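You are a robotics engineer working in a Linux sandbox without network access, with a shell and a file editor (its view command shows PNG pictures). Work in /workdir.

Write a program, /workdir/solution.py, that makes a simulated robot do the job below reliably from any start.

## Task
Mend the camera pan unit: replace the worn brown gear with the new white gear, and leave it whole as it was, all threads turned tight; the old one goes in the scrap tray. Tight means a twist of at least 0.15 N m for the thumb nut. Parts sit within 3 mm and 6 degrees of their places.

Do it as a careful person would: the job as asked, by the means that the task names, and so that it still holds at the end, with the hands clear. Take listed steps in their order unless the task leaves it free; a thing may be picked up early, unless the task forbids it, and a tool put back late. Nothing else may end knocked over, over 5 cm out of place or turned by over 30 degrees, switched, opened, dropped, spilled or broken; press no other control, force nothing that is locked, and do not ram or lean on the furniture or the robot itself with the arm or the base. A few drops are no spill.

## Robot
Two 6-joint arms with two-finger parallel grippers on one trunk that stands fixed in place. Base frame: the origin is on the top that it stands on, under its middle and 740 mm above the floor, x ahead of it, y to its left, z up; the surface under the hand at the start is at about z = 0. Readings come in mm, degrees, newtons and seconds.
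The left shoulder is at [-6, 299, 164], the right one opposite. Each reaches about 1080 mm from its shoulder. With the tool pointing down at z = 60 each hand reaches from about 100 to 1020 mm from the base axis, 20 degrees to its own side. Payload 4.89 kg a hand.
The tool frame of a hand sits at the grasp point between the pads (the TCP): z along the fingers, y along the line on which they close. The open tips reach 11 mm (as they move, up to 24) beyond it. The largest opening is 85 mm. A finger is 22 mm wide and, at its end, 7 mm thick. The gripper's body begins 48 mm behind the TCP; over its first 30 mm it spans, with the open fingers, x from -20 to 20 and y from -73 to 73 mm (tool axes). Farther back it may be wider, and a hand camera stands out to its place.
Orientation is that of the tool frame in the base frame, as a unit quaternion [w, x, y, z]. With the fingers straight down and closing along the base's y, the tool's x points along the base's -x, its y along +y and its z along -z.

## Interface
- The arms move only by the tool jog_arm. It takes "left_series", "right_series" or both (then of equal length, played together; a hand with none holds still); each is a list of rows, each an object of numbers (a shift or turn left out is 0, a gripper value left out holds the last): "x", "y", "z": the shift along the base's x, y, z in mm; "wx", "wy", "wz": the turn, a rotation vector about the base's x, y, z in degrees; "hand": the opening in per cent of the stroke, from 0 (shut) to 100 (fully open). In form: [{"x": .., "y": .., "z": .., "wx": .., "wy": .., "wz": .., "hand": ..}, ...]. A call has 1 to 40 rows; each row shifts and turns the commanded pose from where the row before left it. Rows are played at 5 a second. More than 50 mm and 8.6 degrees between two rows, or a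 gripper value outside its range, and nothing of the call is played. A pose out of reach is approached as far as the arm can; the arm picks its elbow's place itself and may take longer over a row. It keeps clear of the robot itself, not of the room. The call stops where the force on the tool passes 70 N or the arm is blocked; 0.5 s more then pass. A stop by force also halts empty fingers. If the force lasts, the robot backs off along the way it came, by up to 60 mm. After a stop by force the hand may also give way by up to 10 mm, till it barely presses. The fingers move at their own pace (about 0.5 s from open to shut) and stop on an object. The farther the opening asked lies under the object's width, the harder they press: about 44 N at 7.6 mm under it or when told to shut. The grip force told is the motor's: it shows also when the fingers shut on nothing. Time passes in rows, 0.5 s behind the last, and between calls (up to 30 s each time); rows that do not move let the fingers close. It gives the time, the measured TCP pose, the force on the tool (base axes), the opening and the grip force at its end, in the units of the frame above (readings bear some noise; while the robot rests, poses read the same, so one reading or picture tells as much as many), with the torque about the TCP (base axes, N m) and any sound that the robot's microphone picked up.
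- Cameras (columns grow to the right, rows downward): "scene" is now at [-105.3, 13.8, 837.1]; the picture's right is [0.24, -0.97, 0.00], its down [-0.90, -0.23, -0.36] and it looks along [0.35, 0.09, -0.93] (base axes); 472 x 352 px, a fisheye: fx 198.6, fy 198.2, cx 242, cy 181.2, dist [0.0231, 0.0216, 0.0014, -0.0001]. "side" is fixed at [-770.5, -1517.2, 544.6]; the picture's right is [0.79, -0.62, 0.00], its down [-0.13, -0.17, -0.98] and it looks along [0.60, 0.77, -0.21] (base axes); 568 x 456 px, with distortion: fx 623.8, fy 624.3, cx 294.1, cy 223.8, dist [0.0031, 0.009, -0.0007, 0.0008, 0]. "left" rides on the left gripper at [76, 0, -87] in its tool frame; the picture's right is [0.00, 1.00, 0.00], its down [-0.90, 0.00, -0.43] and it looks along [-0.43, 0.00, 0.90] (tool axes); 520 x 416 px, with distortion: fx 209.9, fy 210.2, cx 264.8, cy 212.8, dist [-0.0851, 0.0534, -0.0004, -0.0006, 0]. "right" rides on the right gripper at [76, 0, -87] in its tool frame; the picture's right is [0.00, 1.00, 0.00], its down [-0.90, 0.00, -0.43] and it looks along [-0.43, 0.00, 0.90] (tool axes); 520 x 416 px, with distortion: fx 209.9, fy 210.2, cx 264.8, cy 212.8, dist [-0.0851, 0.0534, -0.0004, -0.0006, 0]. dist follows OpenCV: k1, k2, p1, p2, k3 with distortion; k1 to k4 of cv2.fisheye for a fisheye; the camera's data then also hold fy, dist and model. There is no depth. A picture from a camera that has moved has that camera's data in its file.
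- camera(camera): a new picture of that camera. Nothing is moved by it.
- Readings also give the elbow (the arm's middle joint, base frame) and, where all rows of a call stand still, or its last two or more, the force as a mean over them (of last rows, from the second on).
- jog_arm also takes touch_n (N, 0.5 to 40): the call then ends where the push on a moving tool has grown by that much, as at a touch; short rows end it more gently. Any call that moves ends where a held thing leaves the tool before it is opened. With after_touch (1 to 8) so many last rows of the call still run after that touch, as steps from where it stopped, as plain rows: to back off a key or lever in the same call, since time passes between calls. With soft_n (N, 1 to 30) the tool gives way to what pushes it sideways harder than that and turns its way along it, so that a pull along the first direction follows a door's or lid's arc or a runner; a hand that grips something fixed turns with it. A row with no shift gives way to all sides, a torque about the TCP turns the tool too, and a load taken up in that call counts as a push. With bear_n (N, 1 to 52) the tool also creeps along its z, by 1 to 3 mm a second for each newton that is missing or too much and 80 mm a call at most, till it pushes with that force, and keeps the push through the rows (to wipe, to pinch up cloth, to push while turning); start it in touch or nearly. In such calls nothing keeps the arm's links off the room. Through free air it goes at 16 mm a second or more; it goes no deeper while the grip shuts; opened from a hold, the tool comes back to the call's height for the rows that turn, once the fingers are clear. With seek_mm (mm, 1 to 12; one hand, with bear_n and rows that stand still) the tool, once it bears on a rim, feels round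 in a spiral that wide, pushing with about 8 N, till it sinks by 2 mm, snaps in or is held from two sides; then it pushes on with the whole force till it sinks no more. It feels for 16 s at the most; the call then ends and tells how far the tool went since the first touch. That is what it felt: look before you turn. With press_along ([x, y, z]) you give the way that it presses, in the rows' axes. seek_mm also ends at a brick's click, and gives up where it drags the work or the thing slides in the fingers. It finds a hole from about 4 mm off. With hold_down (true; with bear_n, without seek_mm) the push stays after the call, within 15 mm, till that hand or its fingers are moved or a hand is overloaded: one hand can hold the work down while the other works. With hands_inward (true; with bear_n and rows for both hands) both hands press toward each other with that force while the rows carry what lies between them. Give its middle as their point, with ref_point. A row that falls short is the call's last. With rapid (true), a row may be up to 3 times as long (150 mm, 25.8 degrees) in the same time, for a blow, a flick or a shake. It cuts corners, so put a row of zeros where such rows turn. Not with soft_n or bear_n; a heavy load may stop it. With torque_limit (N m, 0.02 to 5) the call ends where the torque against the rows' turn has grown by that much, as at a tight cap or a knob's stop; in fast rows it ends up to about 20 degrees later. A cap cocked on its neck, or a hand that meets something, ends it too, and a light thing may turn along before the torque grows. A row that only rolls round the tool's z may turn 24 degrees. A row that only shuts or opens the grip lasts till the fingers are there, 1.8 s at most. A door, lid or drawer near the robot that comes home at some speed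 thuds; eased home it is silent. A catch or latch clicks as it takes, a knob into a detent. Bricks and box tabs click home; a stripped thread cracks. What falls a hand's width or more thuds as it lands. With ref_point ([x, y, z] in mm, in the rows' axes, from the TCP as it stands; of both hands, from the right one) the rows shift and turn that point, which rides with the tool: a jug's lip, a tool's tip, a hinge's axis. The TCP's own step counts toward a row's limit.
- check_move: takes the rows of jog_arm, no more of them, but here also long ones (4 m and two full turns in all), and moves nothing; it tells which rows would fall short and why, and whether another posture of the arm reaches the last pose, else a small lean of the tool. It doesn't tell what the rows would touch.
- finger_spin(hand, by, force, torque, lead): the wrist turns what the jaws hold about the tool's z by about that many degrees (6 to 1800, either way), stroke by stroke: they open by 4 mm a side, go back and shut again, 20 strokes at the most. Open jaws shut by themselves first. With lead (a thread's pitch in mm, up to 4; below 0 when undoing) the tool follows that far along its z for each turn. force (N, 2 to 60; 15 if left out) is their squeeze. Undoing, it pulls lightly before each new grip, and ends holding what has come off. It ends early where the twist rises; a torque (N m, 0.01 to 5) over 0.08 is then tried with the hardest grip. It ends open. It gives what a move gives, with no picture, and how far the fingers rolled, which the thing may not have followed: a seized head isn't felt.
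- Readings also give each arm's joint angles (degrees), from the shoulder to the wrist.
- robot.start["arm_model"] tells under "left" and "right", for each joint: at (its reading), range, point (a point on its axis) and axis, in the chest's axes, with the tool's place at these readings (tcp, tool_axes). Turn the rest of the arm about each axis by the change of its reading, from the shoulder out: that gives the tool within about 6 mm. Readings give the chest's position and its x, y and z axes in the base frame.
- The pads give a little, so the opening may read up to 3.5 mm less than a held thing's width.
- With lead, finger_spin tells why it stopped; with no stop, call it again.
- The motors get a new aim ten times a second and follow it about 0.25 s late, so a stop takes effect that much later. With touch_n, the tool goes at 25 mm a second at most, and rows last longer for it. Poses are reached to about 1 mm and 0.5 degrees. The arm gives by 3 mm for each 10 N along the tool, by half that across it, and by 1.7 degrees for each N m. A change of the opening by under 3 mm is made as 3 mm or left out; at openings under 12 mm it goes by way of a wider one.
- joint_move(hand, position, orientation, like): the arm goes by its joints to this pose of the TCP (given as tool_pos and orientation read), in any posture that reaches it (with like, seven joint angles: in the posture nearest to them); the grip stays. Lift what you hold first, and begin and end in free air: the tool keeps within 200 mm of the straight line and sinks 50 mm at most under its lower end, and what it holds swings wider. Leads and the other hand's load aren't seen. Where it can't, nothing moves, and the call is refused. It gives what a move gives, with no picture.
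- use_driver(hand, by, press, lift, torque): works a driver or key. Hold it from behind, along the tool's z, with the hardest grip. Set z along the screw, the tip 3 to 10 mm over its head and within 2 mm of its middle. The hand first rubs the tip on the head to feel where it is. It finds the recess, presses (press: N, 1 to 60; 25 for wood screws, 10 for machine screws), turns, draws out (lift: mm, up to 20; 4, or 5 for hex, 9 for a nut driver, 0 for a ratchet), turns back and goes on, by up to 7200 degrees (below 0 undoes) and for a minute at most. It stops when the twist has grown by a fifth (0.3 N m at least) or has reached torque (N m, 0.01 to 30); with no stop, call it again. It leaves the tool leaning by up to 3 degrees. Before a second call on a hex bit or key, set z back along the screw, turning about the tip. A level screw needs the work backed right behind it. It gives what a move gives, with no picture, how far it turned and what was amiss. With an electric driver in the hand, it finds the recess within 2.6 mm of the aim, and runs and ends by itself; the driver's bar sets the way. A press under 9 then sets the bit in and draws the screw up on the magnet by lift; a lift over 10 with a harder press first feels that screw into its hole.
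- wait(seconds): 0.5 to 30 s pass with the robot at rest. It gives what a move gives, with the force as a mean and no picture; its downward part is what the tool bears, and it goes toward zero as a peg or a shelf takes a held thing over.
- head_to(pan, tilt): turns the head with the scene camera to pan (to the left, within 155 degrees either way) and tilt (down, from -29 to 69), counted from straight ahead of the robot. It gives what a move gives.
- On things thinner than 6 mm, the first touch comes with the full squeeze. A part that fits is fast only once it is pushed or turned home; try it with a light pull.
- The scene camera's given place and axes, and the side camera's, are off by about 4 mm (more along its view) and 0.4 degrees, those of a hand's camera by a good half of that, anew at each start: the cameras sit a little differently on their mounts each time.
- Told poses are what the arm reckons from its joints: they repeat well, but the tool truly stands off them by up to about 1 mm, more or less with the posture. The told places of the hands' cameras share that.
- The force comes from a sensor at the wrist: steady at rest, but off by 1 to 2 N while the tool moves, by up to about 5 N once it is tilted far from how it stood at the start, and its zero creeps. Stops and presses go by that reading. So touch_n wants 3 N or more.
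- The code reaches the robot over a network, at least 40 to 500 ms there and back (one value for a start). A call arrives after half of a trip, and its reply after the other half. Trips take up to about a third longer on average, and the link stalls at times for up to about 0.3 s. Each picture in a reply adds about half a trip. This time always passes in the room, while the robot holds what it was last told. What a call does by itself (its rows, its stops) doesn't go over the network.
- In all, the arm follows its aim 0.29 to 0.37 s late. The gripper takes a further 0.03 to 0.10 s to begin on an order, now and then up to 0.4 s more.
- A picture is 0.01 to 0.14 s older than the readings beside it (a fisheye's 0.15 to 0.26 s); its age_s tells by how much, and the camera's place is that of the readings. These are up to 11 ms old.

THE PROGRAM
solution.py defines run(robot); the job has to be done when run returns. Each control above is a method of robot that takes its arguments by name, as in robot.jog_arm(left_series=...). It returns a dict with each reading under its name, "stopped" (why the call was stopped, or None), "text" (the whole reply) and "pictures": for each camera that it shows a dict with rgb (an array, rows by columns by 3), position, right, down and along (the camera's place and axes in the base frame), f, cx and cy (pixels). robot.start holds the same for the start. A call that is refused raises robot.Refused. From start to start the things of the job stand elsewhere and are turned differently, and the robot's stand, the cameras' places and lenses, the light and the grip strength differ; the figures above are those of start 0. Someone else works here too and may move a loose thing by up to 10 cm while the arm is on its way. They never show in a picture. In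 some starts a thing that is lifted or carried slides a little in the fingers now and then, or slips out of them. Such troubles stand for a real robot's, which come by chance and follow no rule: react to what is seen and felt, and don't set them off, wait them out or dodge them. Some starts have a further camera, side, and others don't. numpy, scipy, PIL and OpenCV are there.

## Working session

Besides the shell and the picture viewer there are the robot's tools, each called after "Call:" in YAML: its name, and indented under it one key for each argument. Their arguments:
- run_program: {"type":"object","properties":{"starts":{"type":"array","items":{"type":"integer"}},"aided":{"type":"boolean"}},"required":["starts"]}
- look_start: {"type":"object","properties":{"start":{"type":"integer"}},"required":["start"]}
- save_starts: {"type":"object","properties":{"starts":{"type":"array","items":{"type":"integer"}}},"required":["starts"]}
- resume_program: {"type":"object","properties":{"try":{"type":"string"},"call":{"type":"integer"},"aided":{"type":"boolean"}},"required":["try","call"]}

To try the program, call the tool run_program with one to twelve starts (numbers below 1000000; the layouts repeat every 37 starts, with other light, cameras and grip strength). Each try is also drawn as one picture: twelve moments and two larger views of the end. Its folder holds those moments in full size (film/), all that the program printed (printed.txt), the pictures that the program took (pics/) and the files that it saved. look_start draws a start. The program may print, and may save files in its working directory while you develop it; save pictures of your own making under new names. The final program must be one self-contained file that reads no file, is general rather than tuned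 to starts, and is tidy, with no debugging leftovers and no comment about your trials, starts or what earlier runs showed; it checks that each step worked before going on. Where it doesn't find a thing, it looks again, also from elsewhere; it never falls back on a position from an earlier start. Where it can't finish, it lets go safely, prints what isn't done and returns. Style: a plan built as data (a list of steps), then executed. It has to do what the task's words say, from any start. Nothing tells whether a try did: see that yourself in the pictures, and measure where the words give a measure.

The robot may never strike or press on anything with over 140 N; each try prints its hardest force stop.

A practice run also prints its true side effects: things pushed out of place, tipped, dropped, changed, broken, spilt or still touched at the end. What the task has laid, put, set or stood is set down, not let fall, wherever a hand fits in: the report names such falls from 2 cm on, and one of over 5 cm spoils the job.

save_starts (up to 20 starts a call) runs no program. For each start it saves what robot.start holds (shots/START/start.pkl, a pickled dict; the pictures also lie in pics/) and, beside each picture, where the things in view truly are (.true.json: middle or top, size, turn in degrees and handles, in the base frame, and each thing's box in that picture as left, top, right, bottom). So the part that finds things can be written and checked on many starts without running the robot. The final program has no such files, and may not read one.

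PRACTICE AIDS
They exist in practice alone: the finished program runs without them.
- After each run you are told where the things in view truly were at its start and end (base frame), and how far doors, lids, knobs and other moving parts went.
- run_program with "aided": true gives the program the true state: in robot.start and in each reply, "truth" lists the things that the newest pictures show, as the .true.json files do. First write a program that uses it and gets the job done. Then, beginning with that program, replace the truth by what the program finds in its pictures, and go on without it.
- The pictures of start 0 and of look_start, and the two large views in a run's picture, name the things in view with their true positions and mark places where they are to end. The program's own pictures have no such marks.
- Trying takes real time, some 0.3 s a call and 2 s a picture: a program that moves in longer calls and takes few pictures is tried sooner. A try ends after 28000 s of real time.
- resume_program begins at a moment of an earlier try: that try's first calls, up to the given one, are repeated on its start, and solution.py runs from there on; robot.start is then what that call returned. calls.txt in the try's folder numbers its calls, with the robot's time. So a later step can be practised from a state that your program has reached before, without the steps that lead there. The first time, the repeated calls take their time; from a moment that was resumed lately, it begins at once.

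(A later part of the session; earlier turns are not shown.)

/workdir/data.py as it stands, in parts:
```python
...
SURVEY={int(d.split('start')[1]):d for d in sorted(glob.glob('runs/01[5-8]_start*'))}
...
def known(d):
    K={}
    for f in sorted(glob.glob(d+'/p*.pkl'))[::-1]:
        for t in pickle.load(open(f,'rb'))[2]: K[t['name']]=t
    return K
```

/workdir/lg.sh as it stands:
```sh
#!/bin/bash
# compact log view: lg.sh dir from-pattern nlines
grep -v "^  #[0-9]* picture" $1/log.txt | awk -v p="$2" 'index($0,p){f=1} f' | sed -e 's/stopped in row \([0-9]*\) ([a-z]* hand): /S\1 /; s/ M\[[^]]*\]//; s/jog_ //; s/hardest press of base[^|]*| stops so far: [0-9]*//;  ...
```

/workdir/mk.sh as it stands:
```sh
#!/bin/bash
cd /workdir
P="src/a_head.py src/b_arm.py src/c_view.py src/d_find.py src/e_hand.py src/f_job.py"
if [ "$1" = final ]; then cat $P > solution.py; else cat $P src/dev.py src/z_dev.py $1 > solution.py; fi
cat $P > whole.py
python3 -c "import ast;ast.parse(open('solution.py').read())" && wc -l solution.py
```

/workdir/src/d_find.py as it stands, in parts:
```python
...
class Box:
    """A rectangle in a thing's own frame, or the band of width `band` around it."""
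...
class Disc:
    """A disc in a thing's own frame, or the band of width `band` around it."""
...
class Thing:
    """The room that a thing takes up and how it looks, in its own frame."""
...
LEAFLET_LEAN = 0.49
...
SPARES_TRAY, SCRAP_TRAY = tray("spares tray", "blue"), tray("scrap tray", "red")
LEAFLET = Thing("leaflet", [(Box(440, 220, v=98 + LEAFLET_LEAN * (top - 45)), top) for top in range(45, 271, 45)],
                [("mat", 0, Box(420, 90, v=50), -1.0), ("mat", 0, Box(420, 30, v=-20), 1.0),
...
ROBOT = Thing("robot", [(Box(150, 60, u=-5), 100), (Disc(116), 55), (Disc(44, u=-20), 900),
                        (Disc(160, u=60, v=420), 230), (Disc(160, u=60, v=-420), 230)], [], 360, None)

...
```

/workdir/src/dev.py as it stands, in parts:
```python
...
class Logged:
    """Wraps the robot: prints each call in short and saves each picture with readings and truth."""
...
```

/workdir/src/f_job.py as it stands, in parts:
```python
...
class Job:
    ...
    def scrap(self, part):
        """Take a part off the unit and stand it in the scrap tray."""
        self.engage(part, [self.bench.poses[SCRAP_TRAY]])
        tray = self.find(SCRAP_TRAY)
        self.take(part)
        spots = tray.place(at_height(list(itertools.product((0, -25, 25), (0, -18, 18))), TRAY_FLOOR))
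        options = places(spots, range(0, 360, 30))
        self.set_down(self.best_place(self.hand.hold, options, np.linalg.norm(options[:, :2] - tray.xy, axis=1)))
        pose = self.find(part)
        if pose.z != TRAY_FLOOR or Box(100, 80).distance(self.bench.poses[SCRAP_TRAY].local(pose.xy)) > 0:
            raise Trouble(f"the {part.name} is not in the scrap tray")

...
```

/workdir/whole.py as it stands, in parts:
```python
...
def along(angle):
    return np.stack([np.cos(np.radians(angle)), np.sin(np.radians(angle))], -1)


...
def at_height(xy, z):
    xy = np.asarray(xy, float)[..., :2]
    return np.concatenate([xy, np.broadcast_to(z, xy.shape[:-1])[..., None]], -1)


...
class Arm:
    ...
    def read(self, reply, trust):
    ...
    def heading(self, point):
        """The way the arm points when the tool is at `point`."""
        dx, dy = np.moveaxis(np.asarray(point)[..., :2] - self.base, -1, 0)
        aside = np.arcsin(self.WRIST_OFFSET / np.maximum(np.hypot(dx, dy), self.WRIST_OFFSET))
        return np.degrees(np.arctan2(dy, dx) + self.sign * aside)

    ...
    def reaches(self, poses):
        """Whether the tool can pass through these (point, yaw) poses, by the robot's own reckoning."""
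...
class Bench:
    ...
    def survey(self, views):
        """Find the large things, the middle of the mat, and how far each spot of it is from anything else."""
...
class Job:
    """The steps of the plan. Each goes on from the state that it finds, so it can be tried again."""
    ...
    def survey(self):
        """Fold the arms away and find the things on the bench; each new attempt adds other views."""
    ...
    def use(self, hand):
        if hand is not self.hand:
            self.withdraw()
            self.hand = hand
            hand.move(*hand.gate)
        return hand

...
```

```bash
cd /workdir && cat data.py; cat > t31.py <<'E'
from ov import *
for s in (2,27,23,25,30,8):
    K=known(SURVEY[s])
    print(s)
    for n,t in K.items():
        if any(k in n for k in ('tray','leaflet','housing','stand','easel','card','sheet')): print('  ',{k:v for k,v in t.items() if k not in('box',)})
print(list(K))
E
python3 t31.py | cut -c1-250
```

```text
import glob,pickle,cv2,numpy as np,os
def load(f):
    p,L,T,h=pickle.load(open(f,'rb'))
    if 'png' in p: p=dict(p); p['rgb']=cv2.imdecode(p.pop('png'),1)
    return p,L,T,h
SURVEY={int(d.split('start')[1]):d for d in sorted(glob.glob('runs/01[5-8]_start*'))}
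def shots(d,tag): return sorted(glob.glob(d+'/p*_%s.pkl'%tag))
def known(d):
    K={}
    for f in sorted(glob.glob(d+'/p*.pkl'))[::-1]:
        for t in pickle.load(open(f,'rb'))[2]: K[t['name']]=t
    return K
2
   {'name': 'pan unit housing', 'centre': [146.0, -116.0, 48.0], 'size': [190.0, 80.0, 96.0], 'yaw': -104.0, 'tilt': 0, 'foot_top_z': [0.0, 96.0]}
   {'name': 'spares tray', 'centre': [133.0, 127.0, 9.0], 'size': [140.0, 120.0, 18.0], 'yaw': -92.0, 'tilt': 0, 'foot_top_z': [0.0, 18.0]}
   {'name': 'pan unit leaflet', 'centre': [405.0, -35.0, 133.0], 'size': [420.0, 193.0, 265.0], 'yaw': -93.0, 'tilt': 0, 'foot_top_z': [0.0, 265.0]}
   {'name': 'scrap tray', 'centre': [286.0, -430.0, 9.0], 'size': [140.0, 120.0, 18.0], 'yaw': -75.0, 'tilt': 0, 'foot_top_z': [0.0, 18.0]}
27
   {'name': 'pan unit housing', 'centre': [164.0, -52.0, 48.0], 'size': [190.0, 80.0, 96.0], 'yaw': -138.0, 'tilt': 0, 'foot_top_z': [0.0, 96.0]}
   {'name': 'spares tray', 'centre': [135.0, 264.0, 9.0], 'size': [140.0, 120.0, 18.0], 'yaw': -62.0, 'tilt': 0, 'foot_top_z': [0.0, 18.0]}
   {'name': 'pan unit leaflet', 'centre': [407.0, -36.0, 133.0], 'size': [420.0, 193.0, 265.0], 'yaw': -96.0, 'tilt': 0, 'foot_top_z': [0.0, 265.0]}
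   {'name': 'scrap tray', 'centre': [275.0, -350.0, 9.0], 'size': [140.0, 120.0, 18.0], 'yaw': -100.0, 'tilt': 0, 'foot_top_z': [0.0, 18.0]}
23
   {'name': 'pan unit housing', 'centre': [314.0, 18.0, 48.0], 'size': [190.0, 80.0, 96.0], 'yaw': -82.0, 'tilt': 0, 'foot_top_z': [0.0, 96.0]}
   {'name': 'spares tray', 'centre': [318.0, 254.0, 9.0], 'size': [140.0, 120.0, 18.0], 'yaw': -82.0, 'tilt': 0, 'foot_top_z': [0.0, 18.0]}
   {'name': 'pan unit leaflet', 'centre': [503.0, -86.0, 133.0], 'size': [420.0, 193.0, 265.0], 'yaw': -95.0, 'tilt': 0, 'foot_top_z': [0.0, 265.0]}
   {'name': 'scrap tray', 'centre': [191.0, -207.0, 9.0], 'size': [140.0, 120.0, 18.0], 'yaw': -23.0, 'tilt': 0, 'foot_top_z': [0.0, 18.0]}
25
   {'name': 'pan unit housing', 'centre': [248.0, -112.0, 48.0], 'size': [190.0, 80.0, 96.0], 'yaw': -38.0, 'tilt': 0, 'foot_top_z': [0.0, 96.0]}
   {'name': 'spares tray', 'centre': [228.0, 160.0, 9.0], 'size': [140.0, 120.0, 18.0], 'yaw': -110.0, 'tilt': 0, 'foot_top_z': [0.0, 18.0]}
   {'name': 'pan unit leaflet', 'centre': [473.0, -222.0, 133.0], 'size': [420.0, 193.0, 265.0], 'yaw': -89.0, 'tilt': 0, 'foot_top_z': [0.0, 265.0]}
   {'name': 'scrap tray', 'centre': [249.0, -440.0, 9.0], 'size': [140.0, 120.0, 18.0], 'yaw': -118.0, 'tilt': 0, 'foot_top_z': [0.0, 18.0]}
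30
   {'name': 'pan unit housing', 'centre': [193.0, -234.0, 48.0], 'size': [190.0, 80.0, 96.0], 'yaw': -128.0, 'tilt': 0, 'foot_top_z': [0.0, 96.0]}
   {'name': 'spares tray', 'centre': [295.0, 178.0, 9.0], 'size': [140.0, 120.0, 18.0], 'yaw': -128.0, 'tilt': 0, 'foot_top_z': [0.0, 18.0]}
   {'name': 'pan unit leaflet', 'centre': [442.0, -156.0, 133.0], 'size': [420.0, 193.0, 265.0], 'yaw': -86.0, 'tilt': 0, 'foot_top_z': [0.0, 265.0]}
   {'name': 'scrap tray', 'centre': [225.0, -444.0, 9.0], 'size': [140.0, 120.0, 18.0], 'yaw': -86.0, 'tilt': 0, 'foot_top_z': [0.0, 18.0]}
8
   {'name': 'pan unit housing', 'centre': [248.0, -164.0, 48.0], 'size': [190.0, 80.0, 96.0], 'yaw': -110.0, 'tilt': 0, 'foot_top_z': [0.0, 96.0]}
   {'name': 'spares tray', 'centre': [181.0, 235.0, 9.0], 'size': [140.0, 120.0, 18.0], 'yaw': -102.0, 'tilt': 0, 'foot_top_z': [0.0, 18.0]}
   {'name': 'pan unit leaflet', 'centre': [499.0, -156.0, 133.0], 'size': [420.0, 193.0, 265.0], 'yaw': -97.0, 'tilt': 0, 'foot_top_z': [0.0, 265.0]}
   {'name': 'scrap tray', 'centre': [253.0, -381.0, 9.0], 'size': [140.0, 120.0, 18.0], 'yaw': -120.0, 'tilt': 0, 'foot_top_z': [0.0, 18.0]}
['pan unit housing', 'white gear', 'blue gear', 'brass output gear', 'bearing plate', 'thumb nut', 'study camera', 'worn brown gear', 'pan scrap', 'spares tray', 'pan unit leaflet', 'scrap tray', 'plate rest']
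```

View /workdir/runs/027_start27/pics/000_side.png

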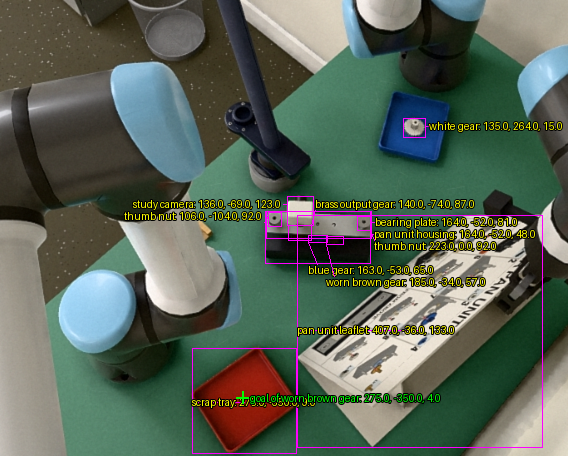

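View /workdir/runs/027_start27/pics/000_scene.png

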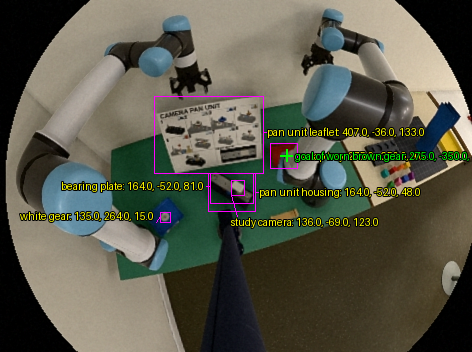

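```bash
cd /workdir && cat > src/x_reach.py <<'E'


def run(robot):
    robot = Logged(robot)
    job = Job(robot)
    job.survey()
    for hand in job.hands[::-1]:
        job.use(hand)
        for ang in ((0, 20, 45) if hand.side == "right" else (-75,)):
            for z in (37, 175):
                out = []
                for r in ((190, 205, 220, 230, 240, 250, 260) if hand.side == "right" else (880, 900, 920, 940)):
                    p = at_height(hand.base + r * along(ang), z)
                    s = ""
                    for tw in (-150, -90, 0, 90, 150):
                        y = hand.heading(p) + tw
                        s += "x."[not hand.reaches([(at_height(p, 185), y), (p, y)])].replace("x", "O")
                    out.append("%d:%s" % (r, s))
                print(hand.side, ang, z, *out)
E
./mk.sh src/x_reach.py
```

```text
1345 solution.py
```

Call:
run_program:
  starts: [27]
  aided: true

```text
start 27: the program ran to its end; ended at 66 s after 262 calls; force stops 0; side effects: none; picture: runs/028_start27/film.png
truly, at the start (base frame, mm): pan unit housing middle [164.0, -52.0, 48.0], turned -138.0 degrees; white gear middle [135.0, 264.0, 15.0], turned -62.0 degrees; blue gear middle [163.0, -53.0, 65.0], turned -138.0 degrees; brass output gear middle [140.0, -74.0, 87.0], turned -138.0 degrees; bearing plate middle [164.0, -52.0, 81.0], turned -138.0 degrees; thumb nut middle [223.0, 0.0, 92.0], turned -138.0 degrees; thumb nut middle [106.0, -104.0, 92.0], turned -138.0 degrees; study camera middle [136.0, -69.0, 123.0], turned -138.0 degrees; worn brown gear middle [185.0, -34.0, 57.0], turned -138.0 degrees; pan scrap top [275.0, -350.0, 4.0], turned -100.0 degrees; pan unit leaflet middle [407.0, -36.0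, 133.0], turned -96.0 degrees; scrap tray middle [275.0, -350.0, 9.0], turned -100.0 degrees
truly, at the end (base frame, mm): pan unit housing middle [164.0, -52.0, 48.0], turned -138.0 degrees; white gear middle [135.0, 264.0, 15.0], turned -62.0 degrees; blue gear middle [163.0, -53.0, 65.0], turned -138.0 degrees; brass output gear middle [140.0, -74.0, 87.0], turned -138.0 degrees; bearing plate middle [164.0, -52.0, 81.0], turned -138.0 degrees; thumb nut middle [223.0, 0.0, 92.0], turned -138.0 degrees; thumb nut middle [106.0, -104.0, 92.0], turned -138.0 degrees; study camera middle [136.0, -69.0, 123.0], turned -138.0 degrees; worn brown gear middle [185.0, -34.0, 57.0], turned -138.0 degrees; pan scrap top [275.0, -350.0, 4.0], turned -100.0 degrees; pan unit leaflet middle [407.0, -36.0, 133.0], turned -96.0 degrees
right 0 37 190:..... 205:..... 220:..... 230:..... 240:O.OOO 250:OOOOO 260:OOOOO
right 0 175 190:O.O.O 205:OOOOO 220:OOOOO 230:OOOOO 240:OOOOO 250:OOOOO 260:OOOOO
right 20 37 190:..... 205:..... 220:..... 230:..... 240:O.OOO 250:OOOOO 260:OOOOO
right 20 175 190:O.O.O 205:OOOOO 220:OOOOO 230:OOOOO 240:OOOOO 250:OOOOO 260:OOOOO
right 45 37 190:..... 205:..... 220:..... 230:..... 240:OOOOO 250:OOOOO 260:OOOOO
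right 45 175 190:O.O.O 205:OOOOO 220:OOOOO 230:OOOOO 240:OOOOO 250:OOOOO 260:OOOOO
left -75 37 880:OOOOO 900:..... 920:..... 940:.....
left -75 175 880:OOOOO 900:..... 920:..... 940:.....
```

```bash
cd /workdir && python3 - <<'E'
import re
p='src/d_find.py'; s=open(p).read()
s=s.replace('''(Disc(160, u=60, v=420), 230), (Disc(160, u=60, v=-420), 230)]''','''(Disc(160, u=60, v=420), 190), (Disc(160, u=60, v=-420), 190)]''')
s=s.replace('''LEAFLET = Thing("leaflet", [(Box(440, 220, v=98 + LEAFLET_LEAN * (top - 45)), top) for top in range(45, 271, 45)],''',
'''LEAFLET = Thing("leaflet", [(Box(440, 220 - LEAFLET_LEAN * z, v=98 + LEAFLET_LEAN * z / 2), z + 30) for z in range(0, 241, 30)],''')
open(p,'w').write(s)
p='src/f_job.py'; s=open(p).read()
s=s.replace("itertools.product((0, -25, 25), (0, -18, 18))","itertools.product(range(-40, 41, 20), range(-30, 31, 15))")
open(p,'w').write(s)
E
./mk.sh && time python3 mock.py | cut -c1-170
```

```text
1326 solution.py
 0 -rrrrrrrrrrrrrrrrrrr-  421s cal7 plate z18 d193 {'room': ((6.5), [184.0, -107.0, 173.0], 'take off the study camera')}
 1 -rrrrrrrrrrrrrrrrrrr-  406s cal6 plate z18 d164 {'room': ((6.5), [240.0, 102.0, 173.0], 'take off the study camera')}
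 2 -lllllllllrlllllllll-  482s cal5 plate z18 d467 cal7 {'room': ((6.5), [138.0, -148.0, 173.0], 'take off the study camera')}
 3 -lllllllllrlllllllll-  444s cal7 plate z18 d169 cal5 {'room': ((6.5), [219.0, -167.0, 173.0], 'take off the study camera')}
 4 -lllllllllllllllllll-  411s cal7 plate z18 d199 {'room': ((6.5), [236.0, -33.0, 173.0], 'take off the study camera')}
 5 -lllllllllrlllllllll-  458s cal7 plate z18 d144 cal6 {'room': ((6.5), [206.0, -51.0, 173.0], 'take off the study camera')}
 6 -rrrrrrrrlrrrrrrrrrr-  441s cal6 plate z18 d213 cal6 {'room': ((6.5), [195.0, 28.0, 173.0], 'take off the study camera')}
 7 -rrrrrrrrlrrrrrrrrrr-  447s cal6 plate z18 d184 cal7 {'room': ((6.5), [235.0, 9.0, 173.0], 'take off the study camera')}
 8 -lllllllllrlllllllll-  459s cal7 plate z0 d292 cal7 {'room': ((6.5), [237.0, -195.0, 173.0], 'take off the study camera')}
 9 -rrrrrrrrlrrrrrrrrrr-  435s cal6 plate z18 d188 cal7 {'room': ((6.5), [156.0, 0.0, 173.0], 'take off the study camera')}
10 -rrrrrrrrlrrrrrrrrrr-  468s cal7 plate z18 d225 cal7 {'room': ((6.5), [214.0, 76.0, 173.0], 'take off the study camera')}
11 -rrrrrrrrrrrrrrrrrrr-  408s cal7 plate z18 d195 {'room': ((6.0), [120.0, -25.0, 28.0], 'take off the thumb nut at the output end')}
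12 -lllllllllllllllllll-  429s cal7 plate z18 d191 {'room': ((6.5), [198.0, -119.0, 173.0], 'take off the study camera')}
13 -lllllllllrlllllllll-  452s cal7 plate z18 d263 cal7 {'room': ((6.5), [200.0, -64.0, 175.0], 'take off the study camera')}
14 -lllllllllrlllllllll-  466s cal6 plate z18 d224 cal6 {'room': ((6.5), [189.0, -76.0, 173.0], 'take off the study camera')}
15 -rrrrrrrrrrrrrrrrrrr-  414s cal7 plate z18 d195 {'room': ((6.5), [192.0, 1.0, 173.0], 'take off the study camera')}
16 -llllllllrllllllllll-  453s cal7 plate z18 d205 cal7 {'room': ((6.5), [248.0, -24.0, 173.0], 'take off the study camera')}
17 -lllllllllllllllllll-  429s cal6 plate z18 d188 {'room': ((6.5), [156.0, -110.0, 173.0], 'take off the study camera')}
18 -lllllllllrlllllllll-  482s cal7 plate z18 d341 cal7 {'room': ((6.5), [130.0, -67.0, 175.0], 'take off the study camera')}
19 -rrrrrrrrrrrrrrrrrrr-  413s cal6 plate z18 d164 {'room': ((6.5), [176.0, 37.0, 173.0], 'take off the study camera')}
20 -lllllllllllllllllll-  426s cal7 plate z18 d187 {'room': ((6.5), [213.0, 9.0, 173.0], 'take off the study camera')}
21 -rrrrrrrrrrrrrrrrrrr-  415s cal7 plate z18 d189 {'room': ((6.5), [146.0, 66.0, 173.0], 'take off the study camera')}
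22 -rrrrrrrrrrrrrrrrrrr-  414s cal6 plate z18 d209 {'room': ((6.5), [218.0, -84.0, 173.0], 'take off the study camera')}
23 -rrrrrrrrrrrrrrrrrrr-  417s cal7 plate z18 d210 {'room': ((6.5), [319.0, -15.0, 173.0], 'take off the study camera')}
24 -lllllllllrlllllllll-  465s cal5 plate z18 d198 cal6 {'room': ((6.5), [145.0, -69.0, 173.0], 'take off the study camera')}
25 -lllllllllrlllllllll-  470s cal7 plate z18 d260 cal6 {'room': ((6.5), [274.0, -132.0, 173.0], 'take off the study camera')}
26 -rrrrrrrrrlrrrrrrrrr-  469s cal6 plate z18 d193 cal7 {'room': ((2.8), [53.0, 153.0, 185.0], 'take off the thumb nut at the output end')}
      put on the new white gear: the right hand has no room or reach
27 -llllllllrrlllllllll-  485s cal6 plate z18 d152 cal7 {'room': ((5.5), [270.0, -256.0, 178.0], 'scrap the worn brown gear')}
      scrap the worn brown gear: the left hand has no room or reach
28 -lllllllllllllllllll-  437s cal7 plate z18 d190 {'room': ((6.5), [180.0, 54.0, 173.0], 'take off the study camera')}
29 -lllllllllrlllllllll-  452s cal7 plate z18 d185 cal7 {'room': ((6.5), [241.0, -81.0, 173.0], 'take off the study camera')}
30 -lllllllllllllllllll-  429s cal7 plate z18 d214 {'room': ((6.5), [173.0, -260.0, 173.0], 'take off the study camera')}
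31 -lllllllllllllllllll-  405s cal7 plate z18 d189 {'room': ((6.5), [175.0, -28.0, 173.0], 'take off the study camera')}
32 -rrrrrrrrrrrrrrrrrrr-  427s cal7 plate z18 d214 {'room': ((6.5), [284.0, 53.0, 173.0], 'take off the study camera')}
33 -rrrrrrrrrrrrrrrrrrr-  419s cal7 plate z18 d168 {'room': ((6.5), [279.0, 24.0, 173.0], 'take off the study camera')}
34 -rrrrrrrrlrrrrrrrrrr-  460s cal6 plate z18 d163 cal7 {'room': ((6.5), [162.0, 24.0, 173.0], 'take off the study camera')}
35 -lllrrrrrllrrrrrrlll-  467s cal7 cal5 plate z18 d237 {'room': ((6.5), [183.0, -139.0, 173.0], 'take off the study camera')}
      take off the thumb nut at the motor end: the left hand has no room or reach
36 -rrrrrrrrlrrrrrrrrrr-  449s cal7 plate z18 d230 cal6 {'room': ((6.5), [143.0, 91.0, 173.0], 'take off the study camera')}
real	3m21.272s
user	6m27.565s
sys	0m1.791s
```

Call:
run_program:
  starts: [45,2,27,40,57,67,20,35]
  aided: true

```text
start 45: the program ran to its end; ended at 1459 s after 477 calls; force stops 0; side effects: none; picture: runs/029_start45/film.png
truly, at the start (base frame, mm): pan unit housing middle [248.0, -164.0, 48.0], turned -110.0 degrees; white gear middle [181.0, 235.0, 15.0], turned -102.0 degrees; blue gear middle [247.0, -166.0, 65.0], turned -110.0 degrees; brass output gear middle [237.0, -196.0, 87.0], turned -110.0 degrees; bearing plate middle [248.0, -164.0, 81.0], turned -110.0 degrees; thumb nut middle [274.0, -91.0, 92.0], turned -110.0 degrees; thumb nut middle [222.0, -238.0, 92.0], turned -110.0 degrees; study camera middle [231.0, -194.0, 123.0], turned -110.0 degrees; worn brown gear middle [257.0, -139.0, 57.0], turned -110.0 degrees; pan scrap top [253.0, -381.0, 4.0], turned -120.0 degrees; pan unit leaflet middle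 [499.0, -156.0, 133.0], turned -97.0 degrees; scrap tray middle [253.0, -381.0, 9.0], turned -120.0 degrees
truly, at the end (base frame, mm): pan unit housing middle [246.0, -164.0, 48.0], turned -109.0 degrees; white gear middle [255.0, -139.0, 57.0], turned 69.0 degrees; blue gear middle [246.0, -166.0, 65.0], turned -109.0 degrees; brass output gear middle [236.0, -195.0, 87.0], turned -104.0 degrees; bearing plate middle [246.0, -164.0, 80.0], turned -109.0 degrees; thumb nut middle [272.0, -90.0, 92.0], turned 118.0 degrees; thumb nut middle [221.0, -238.0, 92.0], turned 17.0 degrees; study camera middle [230.0, -193.0, 123.0], turned -109.0 degrees; worn brown gear middle [253.0, -381.0, 15.0], turned -114.0 degrees; pan scrap top [253.0, -381.0, 4.0], turned -120.0 degrees
The worn gear is in the scrap tray, and the unit is whole again with the new gear in it.

start 2: the program ran to its end; ended at 1401 s after 455 calls; force stops 0; side effects: none; picture: runs/029_start2/film.png
truly, at the start (base frame, mm): pan unit housing middle [146.0, -116.0, 48.0], turned -104.0 degrees; white gear middle [133.0, 127.0, 15.0], turned -92.0 degrees; blue gear middle [145.0, -118.0, 65.0], turned -104.0 degrees; brass output gear middle [138.0, -148.0, 87.0], turned -104.0 degrees; bearing plate middle [146.0, -116.0, 81.0], turned -104.0 degrees; thumb nut middle [164.0, -40.0, 92.0], turned -104.0 degrees; thumb nut middle [127.0, -192.0, 92.0], turned -104.0 degrees; study camera middle [132.0, -146.0, 123.0], turned -104.0 degrees; worn brown gear middle [152.0, -90.0, 57.0], turned -104.0 degrees; pan scrap top [286.0, -430.0, 4.0], turned -75.0 degrees; pan unit leaflet middle [405.0, -35.0, 133.0], turned -93.0 degrees; scrap tray middle [286.0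, -430.0, 9.0], turned -75.0 degrees
truly, at the end (base frame, mm): pan unit housing middle [144.0, -115.0, 48.0], turned -104.0 degrees; white gear middle [150.0, -88.0, 57.0], turned 84.0 degrees; bearing plate middle [144.0, -115.0, 81.0], turned -104.0 degrees; thumb nut middle [162.0, -39.0, 92.0], turned -126.0 degrees; thumb nut middle [125.0, -191.0, 92.0], turned -42.0 degrees; study camera middle [130.0, -146.0, 123.0], turned -104.0 degrees; worn brown gear middle [256.0, -436.0, 15.0], turned -150.0 degrees; pan scrap top [286.0, -430.0, 4.0], turned -75.0 degrees
put on the spacer: the fingers did not close on the spacer
The worn gear is in the scrap tray, and the unit is whole again with the new gear in it.

start 27: the program ran to its end; ended at 1335 s after 455 calls; force stops 0; side effects: none; picture: runs/029_start27/film.png
truly, at the start (base frame, mm): pan unit housing middle [164.0, -52.0, 48.0], turned -138.0 degrees; white gear middle [135.0, 264.0, 15.0], turned -62.0 degrees; blue gear middle [163.0, -53.0, 65.0], turned -138.0 degrees; brass output gear middle [140.0, -74.0, 87.0], turned -138.0 degrees; bearing plate middle [164.0, -52.0, 81.0], turned -138.0 degrees; thumb nut middle [223.0, 0.0, 92.0], turned -138.0 degrees; thumb nut middle [106.0, -104.0, 92.0], turned -138.0 degrees; study camera middle [136.0, -69.0, 123.0], turned -138.0 degrees; worn brown gear middle [185.0, -34.0, 57.0], turned -138.0 degrees; pan scrap top [275.0, -350.0, 4.0], turned -100.0 degrees; pan unit leaflet middle [407.0, -36.0, 133.0], turned -96.0 degrees; scrap tray middle [275.0, -350.0, 9.0], turned -100.0 degrees
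truly, at the end (base frame, mm): pan unit housing middle [162.0, -49.0, 48.0], turned -138.0 degrees; white gear middle [183.0, -31.0, 57.0], turned 20.0 degrees; blue gear middle [161.0, -51.0, 65.0], turned -138.0 degrees; brass output gear middle [138.0, -72.0, 87.0], turned -138.0 degrees; bearing plate middle [162.0, -50.0, 80.0], turned -138.0 degrees; thumb nut middle [221.0, 3.0, 92.0], turned -130.0 degrees; thumb nut middle [104.0, -101.0, 92.0], turned -129.0 degrees; study camera middle [134.0, -67.0, 123.0], turned -138.0 degrees; worn brown gear middle [293.0, -332.0, 15.0], turned 159.0 degrees; pan scrap top [275.0, -350.0, 4.0], turned -100.0 degrees
scrap the worn brown gear: the left hand has no room or reach
The worn gear is in the scrap tray, and the unit is whole again with the new gear in it.

start 40: the program ran to its end; ended at 1224 s after 428 calls; force stops 0; side effects: none; picture: runs/029_start40/film.png
truly, at the start (base frame, mm): pan unit housing middle [192.0, -149.0, 48.0], turned -34.0 degrees; white gear middle [174.0, 156.0, 15.0], turned -105.0 degrees; blue gear middle [193.0, -150.0, 65.0], turned -34.0 degrees; brass output gear middle [219.0, -167.0, 87.0], turned -34.0 degrees; bearing plate middle [192.0, -149.0, 81.0], turned -34.0 degrees; thumb nut middle [127.0, -105.0, 92.0], turned -34.0 degrees; thumb nut middle [256.0, -193.0, 92.0], turned -34.0 degrees; study camera middle [216.0, -172.0, 123.0], turned -34.0 degrees; worn brown gear middle [170.0, -133.0, 57.0], turned -34.0 degrees; pan scrap top [227.0, -394.0, 4.0], turned -121.0 degrees; pan unit leaflet middle [487.0, -35.0, 133.0], turned -84.0 degrees; scrap tray middle [227.0, -394.0, 9.0], turned -121.0 degrees
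truly, at the end (base frame, mm): pan unit housing middle [192.0, -147.0, 48.0], turned -34.0 degrees; white gear middle [170.0, -131.0, 57.0], turned 151.0 degrees; blue gear middle [194.0, -148.0, 65.0], turned -35.0 degrees; brass output gear middle [219.0, -166.0, 87.0], turned -35.0 degrees; bearing plate middle [192.0, -147.0, 80.0], turned -35.0 degrees; thumb nut middle [128.0, -103.0, 92.0], turned -77.0 degrees; thumb nut middle [256.0, -191.0, 92.0], turned 74.0 degrees; study camera middle [216.0, -170.0, 123.0], turned -34.0 degrees; worn brown gear middle [227.0, -392.0, 15.0], turned -120.0 degrees; pan scrap top [227.0, -394.0, 4.0], turned -121.0 degrees
The worn gear is in the scrap tray, and the unit is whole again with the new gear in it.

start 57: the program crashed; ended at 602 s after 163 calls; force stops 0; side effects: pan output is still touched; picture: runs/029_start57/film.png
truly, at the start (base frame, mm): pan unit housing middle [180.0, 4.0, 48.0], turned 8.0 degrees; white gear middle [152.0, -175.0, 15.0], turned 75.0 degrees; blue gear middle [182.0, 5.0, 65.0], turned 8.0 degrees; brass output gear middle [213.0, 9.0, 87.0], turned 8.0 degrees; bearing plate middle [180.0, 4.0, 81.0], turned 8.0 degrees; thumb nut middle [103.0, -6.0, 92.0], turned 8.0 degrees; thumb nut middle [258.0, 14.0, 92.0], turned 8.0 degrees; study camera middle [214.0, 3.0, 123.0], turned 8.0 degrees; worn brown gear middle [153.0, 1.0, 57.0], turned 8.0 degrees; pan scrap top [15.0, 177.0, 4.0], turned -111.0 degrees; plate rest middle [255.0, 290.0, 9.0], turned 90.0 degrees
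truly, at the end (base frame, mm): pan unit housing middle [180.0, 5.0, 48.0], turned 8.0 degrees; white gear middle [152.0, -175.0, 15.0], turned 75.0 degrees; blue gear middle [182.0, 5.0, 65.0], turned 8.0 degrees; brass output gear middle [314.0, 120.0, 28.0], turned 170.0 degrees; orange spacer middle [280.0, 140.0, 4.0], turned 30.0 degrees; bearing plate middle [300.0, -141.0, 21.0], turned 90.0 degrees; thumb nut middle [300.0, -86.0, 9.0], turned 89.0 degrees; thumb nut middle [301.0, -195.0, 9.0], turned 5.0 degrees; study camera middle [178.0, 124.0, 22.0], turned -150.0 degrees; worn brown gear middle [153.0, 2.0, 57.0], turned 8.0 degrees; pan scrap top [15.0, 177.0, 4.0], turned -111.0 degrees; plate rest middle [255.0, 290.0, 9.0], turned 90.0 degrees; scrap tray middle [15.0, 177.0, 9.0], turned -111.0 degrees; spares tray middle [152.0, -175.0, 9.0], turned 75.0 degrees
,  0.00000000e+00],
       [ 2.36651827e+01,  6.34106661e+00,  5.00000000e+00,
         9.65925826e-01,  2.58819045e-01],
       [ 2.12176224e+01,  1.22500000e+01,  5.00000000e+00,
         8.66025404e-01,  5.00000000e-01],
       [ 1.73241161e+01,  1.73241161e+01,  5.00000000e+00,
         7.07106781e-01,  7.07106781e-01],
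       [ 1.22500000e+01,  2.12176224e+01,  5.00000000e+00,
         5.00000000e-01,  8.66025404e-01],
       [ 6.34106661e+00,  2.36651827e+01,  5.00000000e+00,
         2.58819045e-01,  9.65925826e-01],
       [ 1.50019233e-15,  2.45000000e+01,  5.00000000e+00,
         6.12323400e-17,  1.00000000e+00],
       [-6.34106661e+00,  2.36651827e+01,  5.00000000e+00,
        -2.58819045e-01,  9.65925826e-01],
       [-1.22500000e+01,  2.12176224e+01,  5.00000000e+00,
        -5.00000000e-01,  8.66025404e-01],
       [-1.73241161e+01,  1.73241161e+01,  5.00000000e+00,
        -7.07106781e-01,  7.07106781e-01],
       [-2.12176224e+01,  1.22500000e+01,  5.00000000e+00,
        -8.66025404e-01,  5.00000000e-01],
       [-2.36651827e+01,  6.34106661e+00,  5.00000000e+00,
        -9.65925826e-01,  2.58819045e-01],
       [-2.45000000e+01,  3.00038466e-15,  5.00000000e+00,
        -1.00000000e+00,  1.22464680e-16],
       [-2.36651827e+01, -6.34106661e+00,  5.00000000e+00,
        -9.65925826e-01, -2.58819045e-01],
       [-2.12176224e+01, -1.22500000e+01,  5.00000000e+00,
        -8.66025404e-01, -5.00000000e-01],
       [-1.73241161e+01, -1.73241161e+01,  5.00000000e+00,
        -7.07106781e-01, -7.07106781e-01],
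       [-1.22500000e+01, -2.12176224e+01,  5.00000000e+00,
        -5.00000000e-01, -8.66025404e-01],
       [-6.34106661e+00, -2.36651827e+01,  5.00000000e+00,
        -2.58819045e-01, -9.65925826e-01],
       [-4.50057699e-15, -2.45000000e+01,  5.00000000e+00,
        -1.83697020e-16, -1.00000000e+00],
       [ 6.34106661e+00, -2.36651827e+01,  5.00000000e+00,
         2.58819045e-01, -9.65925826e-01],
       [ 1.22500000e+01, -2.12176224e+01,  5.00000000e+00,
         5.00000000e-01, -8.66025404e-01],
       [ 1.73241161e+01, -1.73241161e+01,  5.00000000e+00,
         7.07106781e-01, -7.07106781e-01],
       [ 2.12176224e+01, -1.22500000e+01,  5.00000000e+00,
         8.66025404e-01, -5.00000000e-01],
       [ 2.36651827e+01, -6.34106661e+00,  5.00000000e+00,
         9.65925826e-01, -2.58819045e-01]]), u=33, pin=83, rest=62, seat=62, grip=45, width=14, opening=30, turns=(0, 20, -20, 40, -40, 180, 160, -160, 140, -140), fit='loose')

start 67: the program ran to its end; ended at 1461 s after 436 calls; force stops 0; side effects: none; picture: runs/029_start67/film.png
truly, at the start (base frame, mm): pan unit housing middle [193.0, -234.0, 48.0], turned -128.0 degrees; white gear middle [295.0, 178.0, 15.0], turned -128.0 degrees; blue gear middle [192.0, -235.0, 65.0], turned -128.0 degrees; brass output gear middle [173.0, -260.0, 87.0], turned -128.0 degrees; bearing plate middle [193.0, -234.0, 81.0], turned -128.0 degrees; thumb nut middle [241.0, -172.0, 92.0], turned -128.0 degrees; thumb nut middle [145.0, -295.0, 92.0], turned -128.0 degrees; study camera middle [168.0, -256.0, 123.0], turned -128.0 degrees; worn brown gear middle [209.0, -212.0, 57.0], turned -128.0 degrees; pan scrap top [225.0, -444.0, 4.0], turned -86.0 degrees; pan unit leaflet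 middle [442.0, -156.0, 133.0], turned -86.0 degrees
truly, at the end (base frame, mm): pan unit housing middle [192.0, -232.0, 48.0], turned -127.0 degrees; white gear middle [208.0, -211.0, 57.0], turned 54.0 degrees; blue gear middle [190.0, -233.0, 65.0], turned -127.0 degrees; brass output gear middle [172.0, -258.0, 87.0], turned -124.0 degrees; bearing plate middle [191.0, -232.0, 80.0], turned -127.0 degrees; thumb nut middle [239.0, -170.0, 92.0], turned 102.0 degrees; thumb nut middle [144.0, -294.0, 92.0], turned -89.0 degrees; study camera middle [167.0, -255.0, 123.0], turned -127.0 degrees; worn brown gear middle [225.0, -442.0, 15.0], turned -150.0 degrees; pan scrap top [225.0, -444.0, 4.0], turned -86.0 degrees
put on the blue gear: the blue gear does not go down its pin
The worn gear is in the scrap tray, and the unit is whole again with the new gear in it.

start 20: the program ran to its end; ended at 1298 s after 425 calls; force stops 0; side effects: none; picture: runs/029_start20/film.png
truly, at the start (base frame, mm): pan unit housing middle [180.0, 4.0, 48.0], turned 8.0 degrees; white gear middle [152.0, -175.0, 15.0], turned 75.0 degrees; blue gear middle [182.0, 5.0, 65.0], turned 8.0 degrees; brass output gear middle [213.0, 9.0, 87.0], turned 8.0 degrees; bearing plate middle [180.0, 4.0, 81.0], turned 8.0 degrees; thumb nut middle [103.0, -6.0, 92.0], turned 8.0 degrees; thumb nut middle [258.0, 14.0, 92.0], turned 8.0 degrees; study camera middle [214.0, 3.0, 123.0], turned 8.0 degrees; worn brown gear middle [153.0, 1.0, 57.0], turned 8.0 degrees; pan scrap top [15.0, 177.0, 4.0], turned -111.0 degrees
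truly, at the end (base frame, mm): pan unit housing middle [179.0, 8.0, 48.0], turned 8.0 degrees; white gear middle [153.0, 4.0, 57.0], turned 3.0 degrees; blue gear middle [181.0, 8.0, 65.0], turned 7.0 degrees; brass output gear middle [212.0, 12.0, 87.0], turned 8.0 degrees; bearing plate middle [179.0, 8.0, 81.0], turned 8.0 degrees; thumb nut middle [102.0, -2.0, 92.0], turned 142.0 degrees; thumb nut middle [257.0, 18.0, 92.0], turned 90.0 degrees; study camera middle [213.0, 6.0, 123.0], turned 7.0 degrees; worn brown gear middle [15.0, 177.0, 15.0], turned 0.0 degrees; pan scrap top [15.0, 177.0, 4.0], turned -111.0 degrees
put on the new white gear: the fingers did not close on the new white gear
The worn gear is in the scrap tray, and the unit is whole again with the new gear in it.

start 35: the program ran to its end; ended at 1165 s after 479 calls; force stops 0; side effects: none; picture: runs/029_start35/film.png
truly, at the start (base frame, mm): pan unit housing middle [152.0, -128.0, 48.0], turned -20.0 degrees; white gear middle [310.0, 199.0, 15.0], turned -83.0 degrees; blue gear middle [154.0, -128.0, 65.0], turned -20.0 degrees; brass output gear middle [183.0, -139.0, 87.0], turned -20.0 degrees; bearing plate middle [152.0, -128.0, 81.0], turned -20.0 degrees; thumb nut middle [78.0, -101.0, 92.0], turned -20.0 degrees; thumb nut middle [225.0, -155.0, 92.0], turned -20.0 degrees; study camera middle [180.0, -145.0, 123.0], turned -20.0 degrees; worn brown gear middle [126.0, -118.0, 57.0], turned -20.0 degrees; pan scrap top [260.0, -389.0, 4.0], turned -84.0 degrees; pan unit leaflet middle [460.0, -247.0, 133.0], turned -95.0 degrees; scrap tray middle [260.0, -389.0, 9.0], turned -84.0 degrees; spares tray middle [310.0, 199.0, 9.0],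 turned -83.0 degrees
truly, at the end (base frame, mm): pan unit housing middle [150.0, -129.0, 48.0], turned -19.0 degrees; white gear middle [125.0, -121.0, 57.0], turned 153.0 degrees; blue gear middle [153.0, -130.0, 65.0], turned -19.0 degrees; brass output gear middle [182.0, -140.0, 87.0], turned -19.0 degrees; bearing plate middle [151.0, -130.0, 81.0], turned -19.0 degrees; thumb nut middle [77.0, -104.0, 92.0], turned 116.0 degrees; thumb nut middle [344.0, -3.0, 9.0], turned -162.0 degrees; study camera middle [181.0, -16.0, 22.0], turned -180.0 degrees; worn brown gear middle [260.0, -390.0, 15.0], turned -30.0 degrees; pan scrap top [260.0, -389.0, 4.0], turned -84.0 degrees
take off the thumb nut at the motor end: the left hand has no room or reach
put on the thumb nut at the output end: the thumb nut at the output end slipped out of the fingers
put on the thumb nut at the output end: the thumb nut at the output end is not to be found
put on the thumb nut at the output end: the thumb nut at the output end is not to be found
put on the thumb nut at the output end: the thumb nut at the output end is not to be found
put on the thumb nut at the output end: the thumb nut at the output end is not to be found
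put on the thumb nut at the output end: the thumb nut at the output end is not to be found
Not done: put on the thumb nut at the output end; tighten the thumb nut at the output end; put on the study camera
```

```bash
cd /workdir && cp -r src old/src_029; tail -25 runs/029_start57/log.txt | cut -c1-260; grep -n "Error\|File\|line" runs/029_start57/printed.txt | cut -c1-200 | head -20
```

```text
        -9.65925826e-01,  2.58819045e-01],
       [-2.45000000e+01,  3.00038466e-15,  5.00000000e+00,
        -1.00000000e+00,  1.22464680e-16],
       [-2.36651827e+01, -6.34106661e+00,  5.00000000e+00,
        -9.65925826e-01, -2.58819045e-01],
       [-2.12176224e+01, -1.22500000e+01,  5.00000000e+00,
        -8.66025404e-01, -5.00000000e-01],
       [-1.73241161e+01, -1.73241161e+01,  5.00000000e+00,
        -7.07106781e-01, -7.07106781e-01],
       [-1.22500000e+01, -2.12176224e+01,  5.00000000e+00,
        -5.00000000e-01, -8.66025404e-01],
       [-6.34106661e+00, -2.36651827e+01,  5.00000000e+00,
        -2.58819045e-01, -9.65925826e-01],
       [-4.50057699e-15, -2.45000000e+01,  5.00000000e+00,
        -1.83697020e-16, -1.00000000e+00],
       [ 6.34106661e+00, -2.36651827e+01,  5.00000000e+00,
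         2.58819045e-01, -9.65925826e-01],
       [ 1.22500000e+01, -2.12176224e+01,  5.00000000e+00,
         5.00000000e-01, -8.66025404e-01],
       [ 1.73241161e+01, -1.73241161e+01,  5.00000000e+00,
         7.07106781e-01, -7.07106781e-01],
       [ 2.12176224e+01, -1.22500000e+01,  5.00000000e+00,
         8.66025404e-01, -5.00000000e-01],
       [ 2.36651827e+01, -6.34106661e+00,  5.00000000e+00,
         9.65925826e-01, -2.58819045e-01]]), u=33, pin=83, rest=62, seat=62, grip=45, width=14, opening=30, turns=(0, 20, -20, 40, -40, 180, 160, -160, 140, -140), fit='loose'))
9:  File "<frozen runpy>", line 203, in _run_module_as_main
10:  File "<frozen runpy>", line 88, in _run_code
13:  File "solution.py", line 1325, in run
16:  File "solution.py", line 1200, in run
19:  File "solution.py", line 1187, in attempt
22:  File "solution.py", line 1276, in g
24:  File "solution.py", line 940, in take_off
27:  File "solution.py", line 1005, in engage
30:  File "solution.py", line 1001, in merit
33:  File "solution.py", line 613, in place_of
36:KeyError: Part(name='brass output gear', blocks=[(Disc(diameter=48, u=0.0, v=0.0, band=0.0), 50)], pattern=[('brown', 5, Disc(diameter=45, u=0.0, v=0.0, band=0.0), 1.0), ('brown', 5, Disc(diameter=
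```

```bash
cd /workdir && ./lg.sh runs/029_start35 "== put_on thumb nut at the output" 75 220
```

```text
== put_on thumb nut at the output end
== withdraw 
  #365 1037s r [299.3, -100.8, 480.2] yaw 49.9 F[-0.7, 0.2, 0.6] w0.0  
  #366 1039s r [64.1, -145.7, 679.7] yaw 59.7 F[0.3, 0.6, 0.0] w0.0  
  #367 1042s l [300.1, 100.7, 479.7] yaw -49.9 F[0.1, -0.5, -0.4] w29.9  
  #369 1045s l [126.0, -199.1, 174.8] yaw -109.0 F[-0.2, -0.4, -0.5] w29.9  
     match (148.44 -128.77 yaw -19.40 z 0.0) score 0.87
     outline (150.22 -129.07 yaw -19.15 z 0.0) share 1.00
   > find pan unit (150.22 -129.07 yaw -19.15 z 0.0)
     T pan unit housing [150.0, -129.0, 48.0] -19.0 0 [0.0, 96.0]
== take thumb nut at the output end
  #372 1047s l [337.0, -26.4, 184.6] yaw -119.8 F[0.1, -0.4, -0.8] w29.9  
  #373 1049s l [337.1, -26.6, 134.6] yaw -119.8 F[0.0, -0.3, -0.3] w29.9  
     match (374.00 38.80 yaw 30.10 z 0.0) score 1.00
     share blue 0.00
     share red 0.00
     outline (374.40 38.75 yaw 30.10 z 0.0) share 1.00
   > find thumb nut at the output end (374.40 38.75 yaw 30.10 z 0.0)
     T thumb nut [77.0, -104.0, 92.0] 116.0 0 [83.0, 101.0]
     T thumb nut [375.0, 39.0, 9.0] -149.0 0 [0.0, 18.0]
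  #376 1050s l [337.0, -26.5, 184.4] yaw -119.8 F[-0.3, -0.2, -1.5] w29.9  
  #377 1051s l [375.1, 38.8, 184.4] yaw -109.8 F[0.0, -0.3, -0.8] w34.1  
  #378 1053s l [374.9, 38.8, 50.1] yaw -110.0 F[0.1, -0.5, -0.7] w34.1  
  #379 1055s l [375.0, 38.5, 29.3] yaw -110.0 F[0.1, 0.0, -0.1] w34.1 {'touch_n': 5.0} 
   > straddle thumb nut at the output end (np.float64(220.0), 29.6)
  #380 1056s l [375.0, 38.5, 29.1] yaw -110.0 F[0.1, 0.0, -0.1] w21.6  
  #381 1058s l [374.4, 38.5, 184.6] yaw -110.0 F[-0.3, 0.0, -1.3] w21.6  
== fit thumb nut at the output end
  #383 1060s l [288.3, -72.2, 184.2] yaw -127.5 F[-0.3, -0.1, -0.5] w0.0  heard: thud | S4 the held thing left the tool
  !! fit thumb nut at the output end Trouble('the thumb nut at the output end slipped out of the fingers')
  !! put_on thumb nut at the output end Trouble('the thumb nut at the output end slipped out of the fingers')
== recover 
  #384 1061s l [288.4, -72.3, 184.2] yaw -127.6 F[0.0, 0.0, -0.2] w14.1  
== put_on thumb nut at the output end
  #386 1063s l [125.0, -200.6, 174.9] yaw -109.0 F[-0.3, -0.2, -0.8] w14.1  
     match (150.22 -129.07 yaw -19.15 z 0.0) score 0.87
     outline (150.29 -129.15 yaw -19.09 z 0.0) share 1.00
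   > find pan unit (150.29 -129.15 yaw -19.09 z 0.0)
     T pan unit housing [150.0, -129.0, 48.0] -19.0 0 [0.0, 96.0]
== take thumb nut at the output end
  #389 1065s l [265.3, -144.8, 185.5] yaw -107.7 F[0.0, 0.2, -0.5] w14.1  
  #390 1066s l [265.6, -144.4, 135.2] yaw -107.7 F[0.3, 0.0, -0.4] w14.1  
     match (278.30 -78.20 yaw 12.46 z 0.0) score 0.33
     match (271.30 -224.20 yaw 12.46 z 0.0) score 0.66
     share blue 0.00
     share red 0.00
  #393 1068s l [265.4, -144.2, 185.0] yaw -107.7 F[0.0, 0.2, -1.3] w14.1  
  #394 1069s l [248.0, -296.8, 185.3] yaw -107.7 F[0.1, 0.6, -0.7] w14.1  
  #395 1071s l [248.0, -296.7, 135.2] yaw -107.7 F[0.3, -0.1, -0.6] w14.1  
     match (261.30 -230.20 yaw 12.46 z 0.0) score 0.33
     match (194.30 -368.20 yaw 12.46 z 0.0) score 0.56
  #398 1072s l [248.0, -296.8, 185.4] yaw -107.7 F[-0.1, -0.2, -1.1] w14.1  
  #399 1074s l [248.0, -296.6, 280.1] yaw -107.7 F[-0.1, -0.2, -1.0] w14.1  
     match (261.30 -230.20 yaw 12.46 z 0.0) score 0.33
     match (241.30 -118.20 yaw 12.46 z 0.0) score 0.46
  #402 1078s l [345.0, -208.3, 280.1] yaw 12.9 F[-0.3, 0.0, -0.7] w14.1  
     match (261.30 -230.20 yaw 12.46 z 0.0) score 0.33
     match (241.30 -118.20 yaw 12.46 z 0.0) score 0.42
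  #405 1083s l [247.9, -296.5, 379.8] yaw -107.5 F[0.3, -0.2, -1.0] w14.1  
     match (261.30 -230.20 yaw 12.46 z 0.0) score 0.33
     match (241.30 -118.20 yaw 12.46 z 0.0) score 0.40
  !! find thumb nut at the output end Trouble('the thumb nut at the output end is not to be found')
     T thumb nut [77.0, -104.0, 92.0] 116.0 0 [83.0, 101.0]
     T thumb nut [344.0, -3.0, 9.0] -162.0 0 [0.0, 18.0]
  !! take thumb nut at the output end Trouble('the thumb nut at the output end is not to be found')
  !! put_on thumb nut at the output end Trouble('the thumb nut at the output end is not to be found')
== recover 
  #407 1084s l [247.8, -296.4, 379.7] yaw -107.6 F[0.2, -0.2, -0.9] w27.9  
== put_on thumb nut at the output end
  #409 1087s l [125.4, -200.8, 175.2] yaw -109.1 F[-0.1, -0.5, -0.5] w27.9  
     match (150.29 -129.15 yaw -19.09 z 0.0) score 0.87
     outline (150.79 -128.97 yaw -19.04 z 0.0) share 1.00
   > find pan unit (150.79 -128.97 yaw -19.04 z 0.0)
     T pan unit housing [150.0, -129.0, 48.0] -19.0 0 [0.0, 96.0]
== take thumb nut at the output end
```

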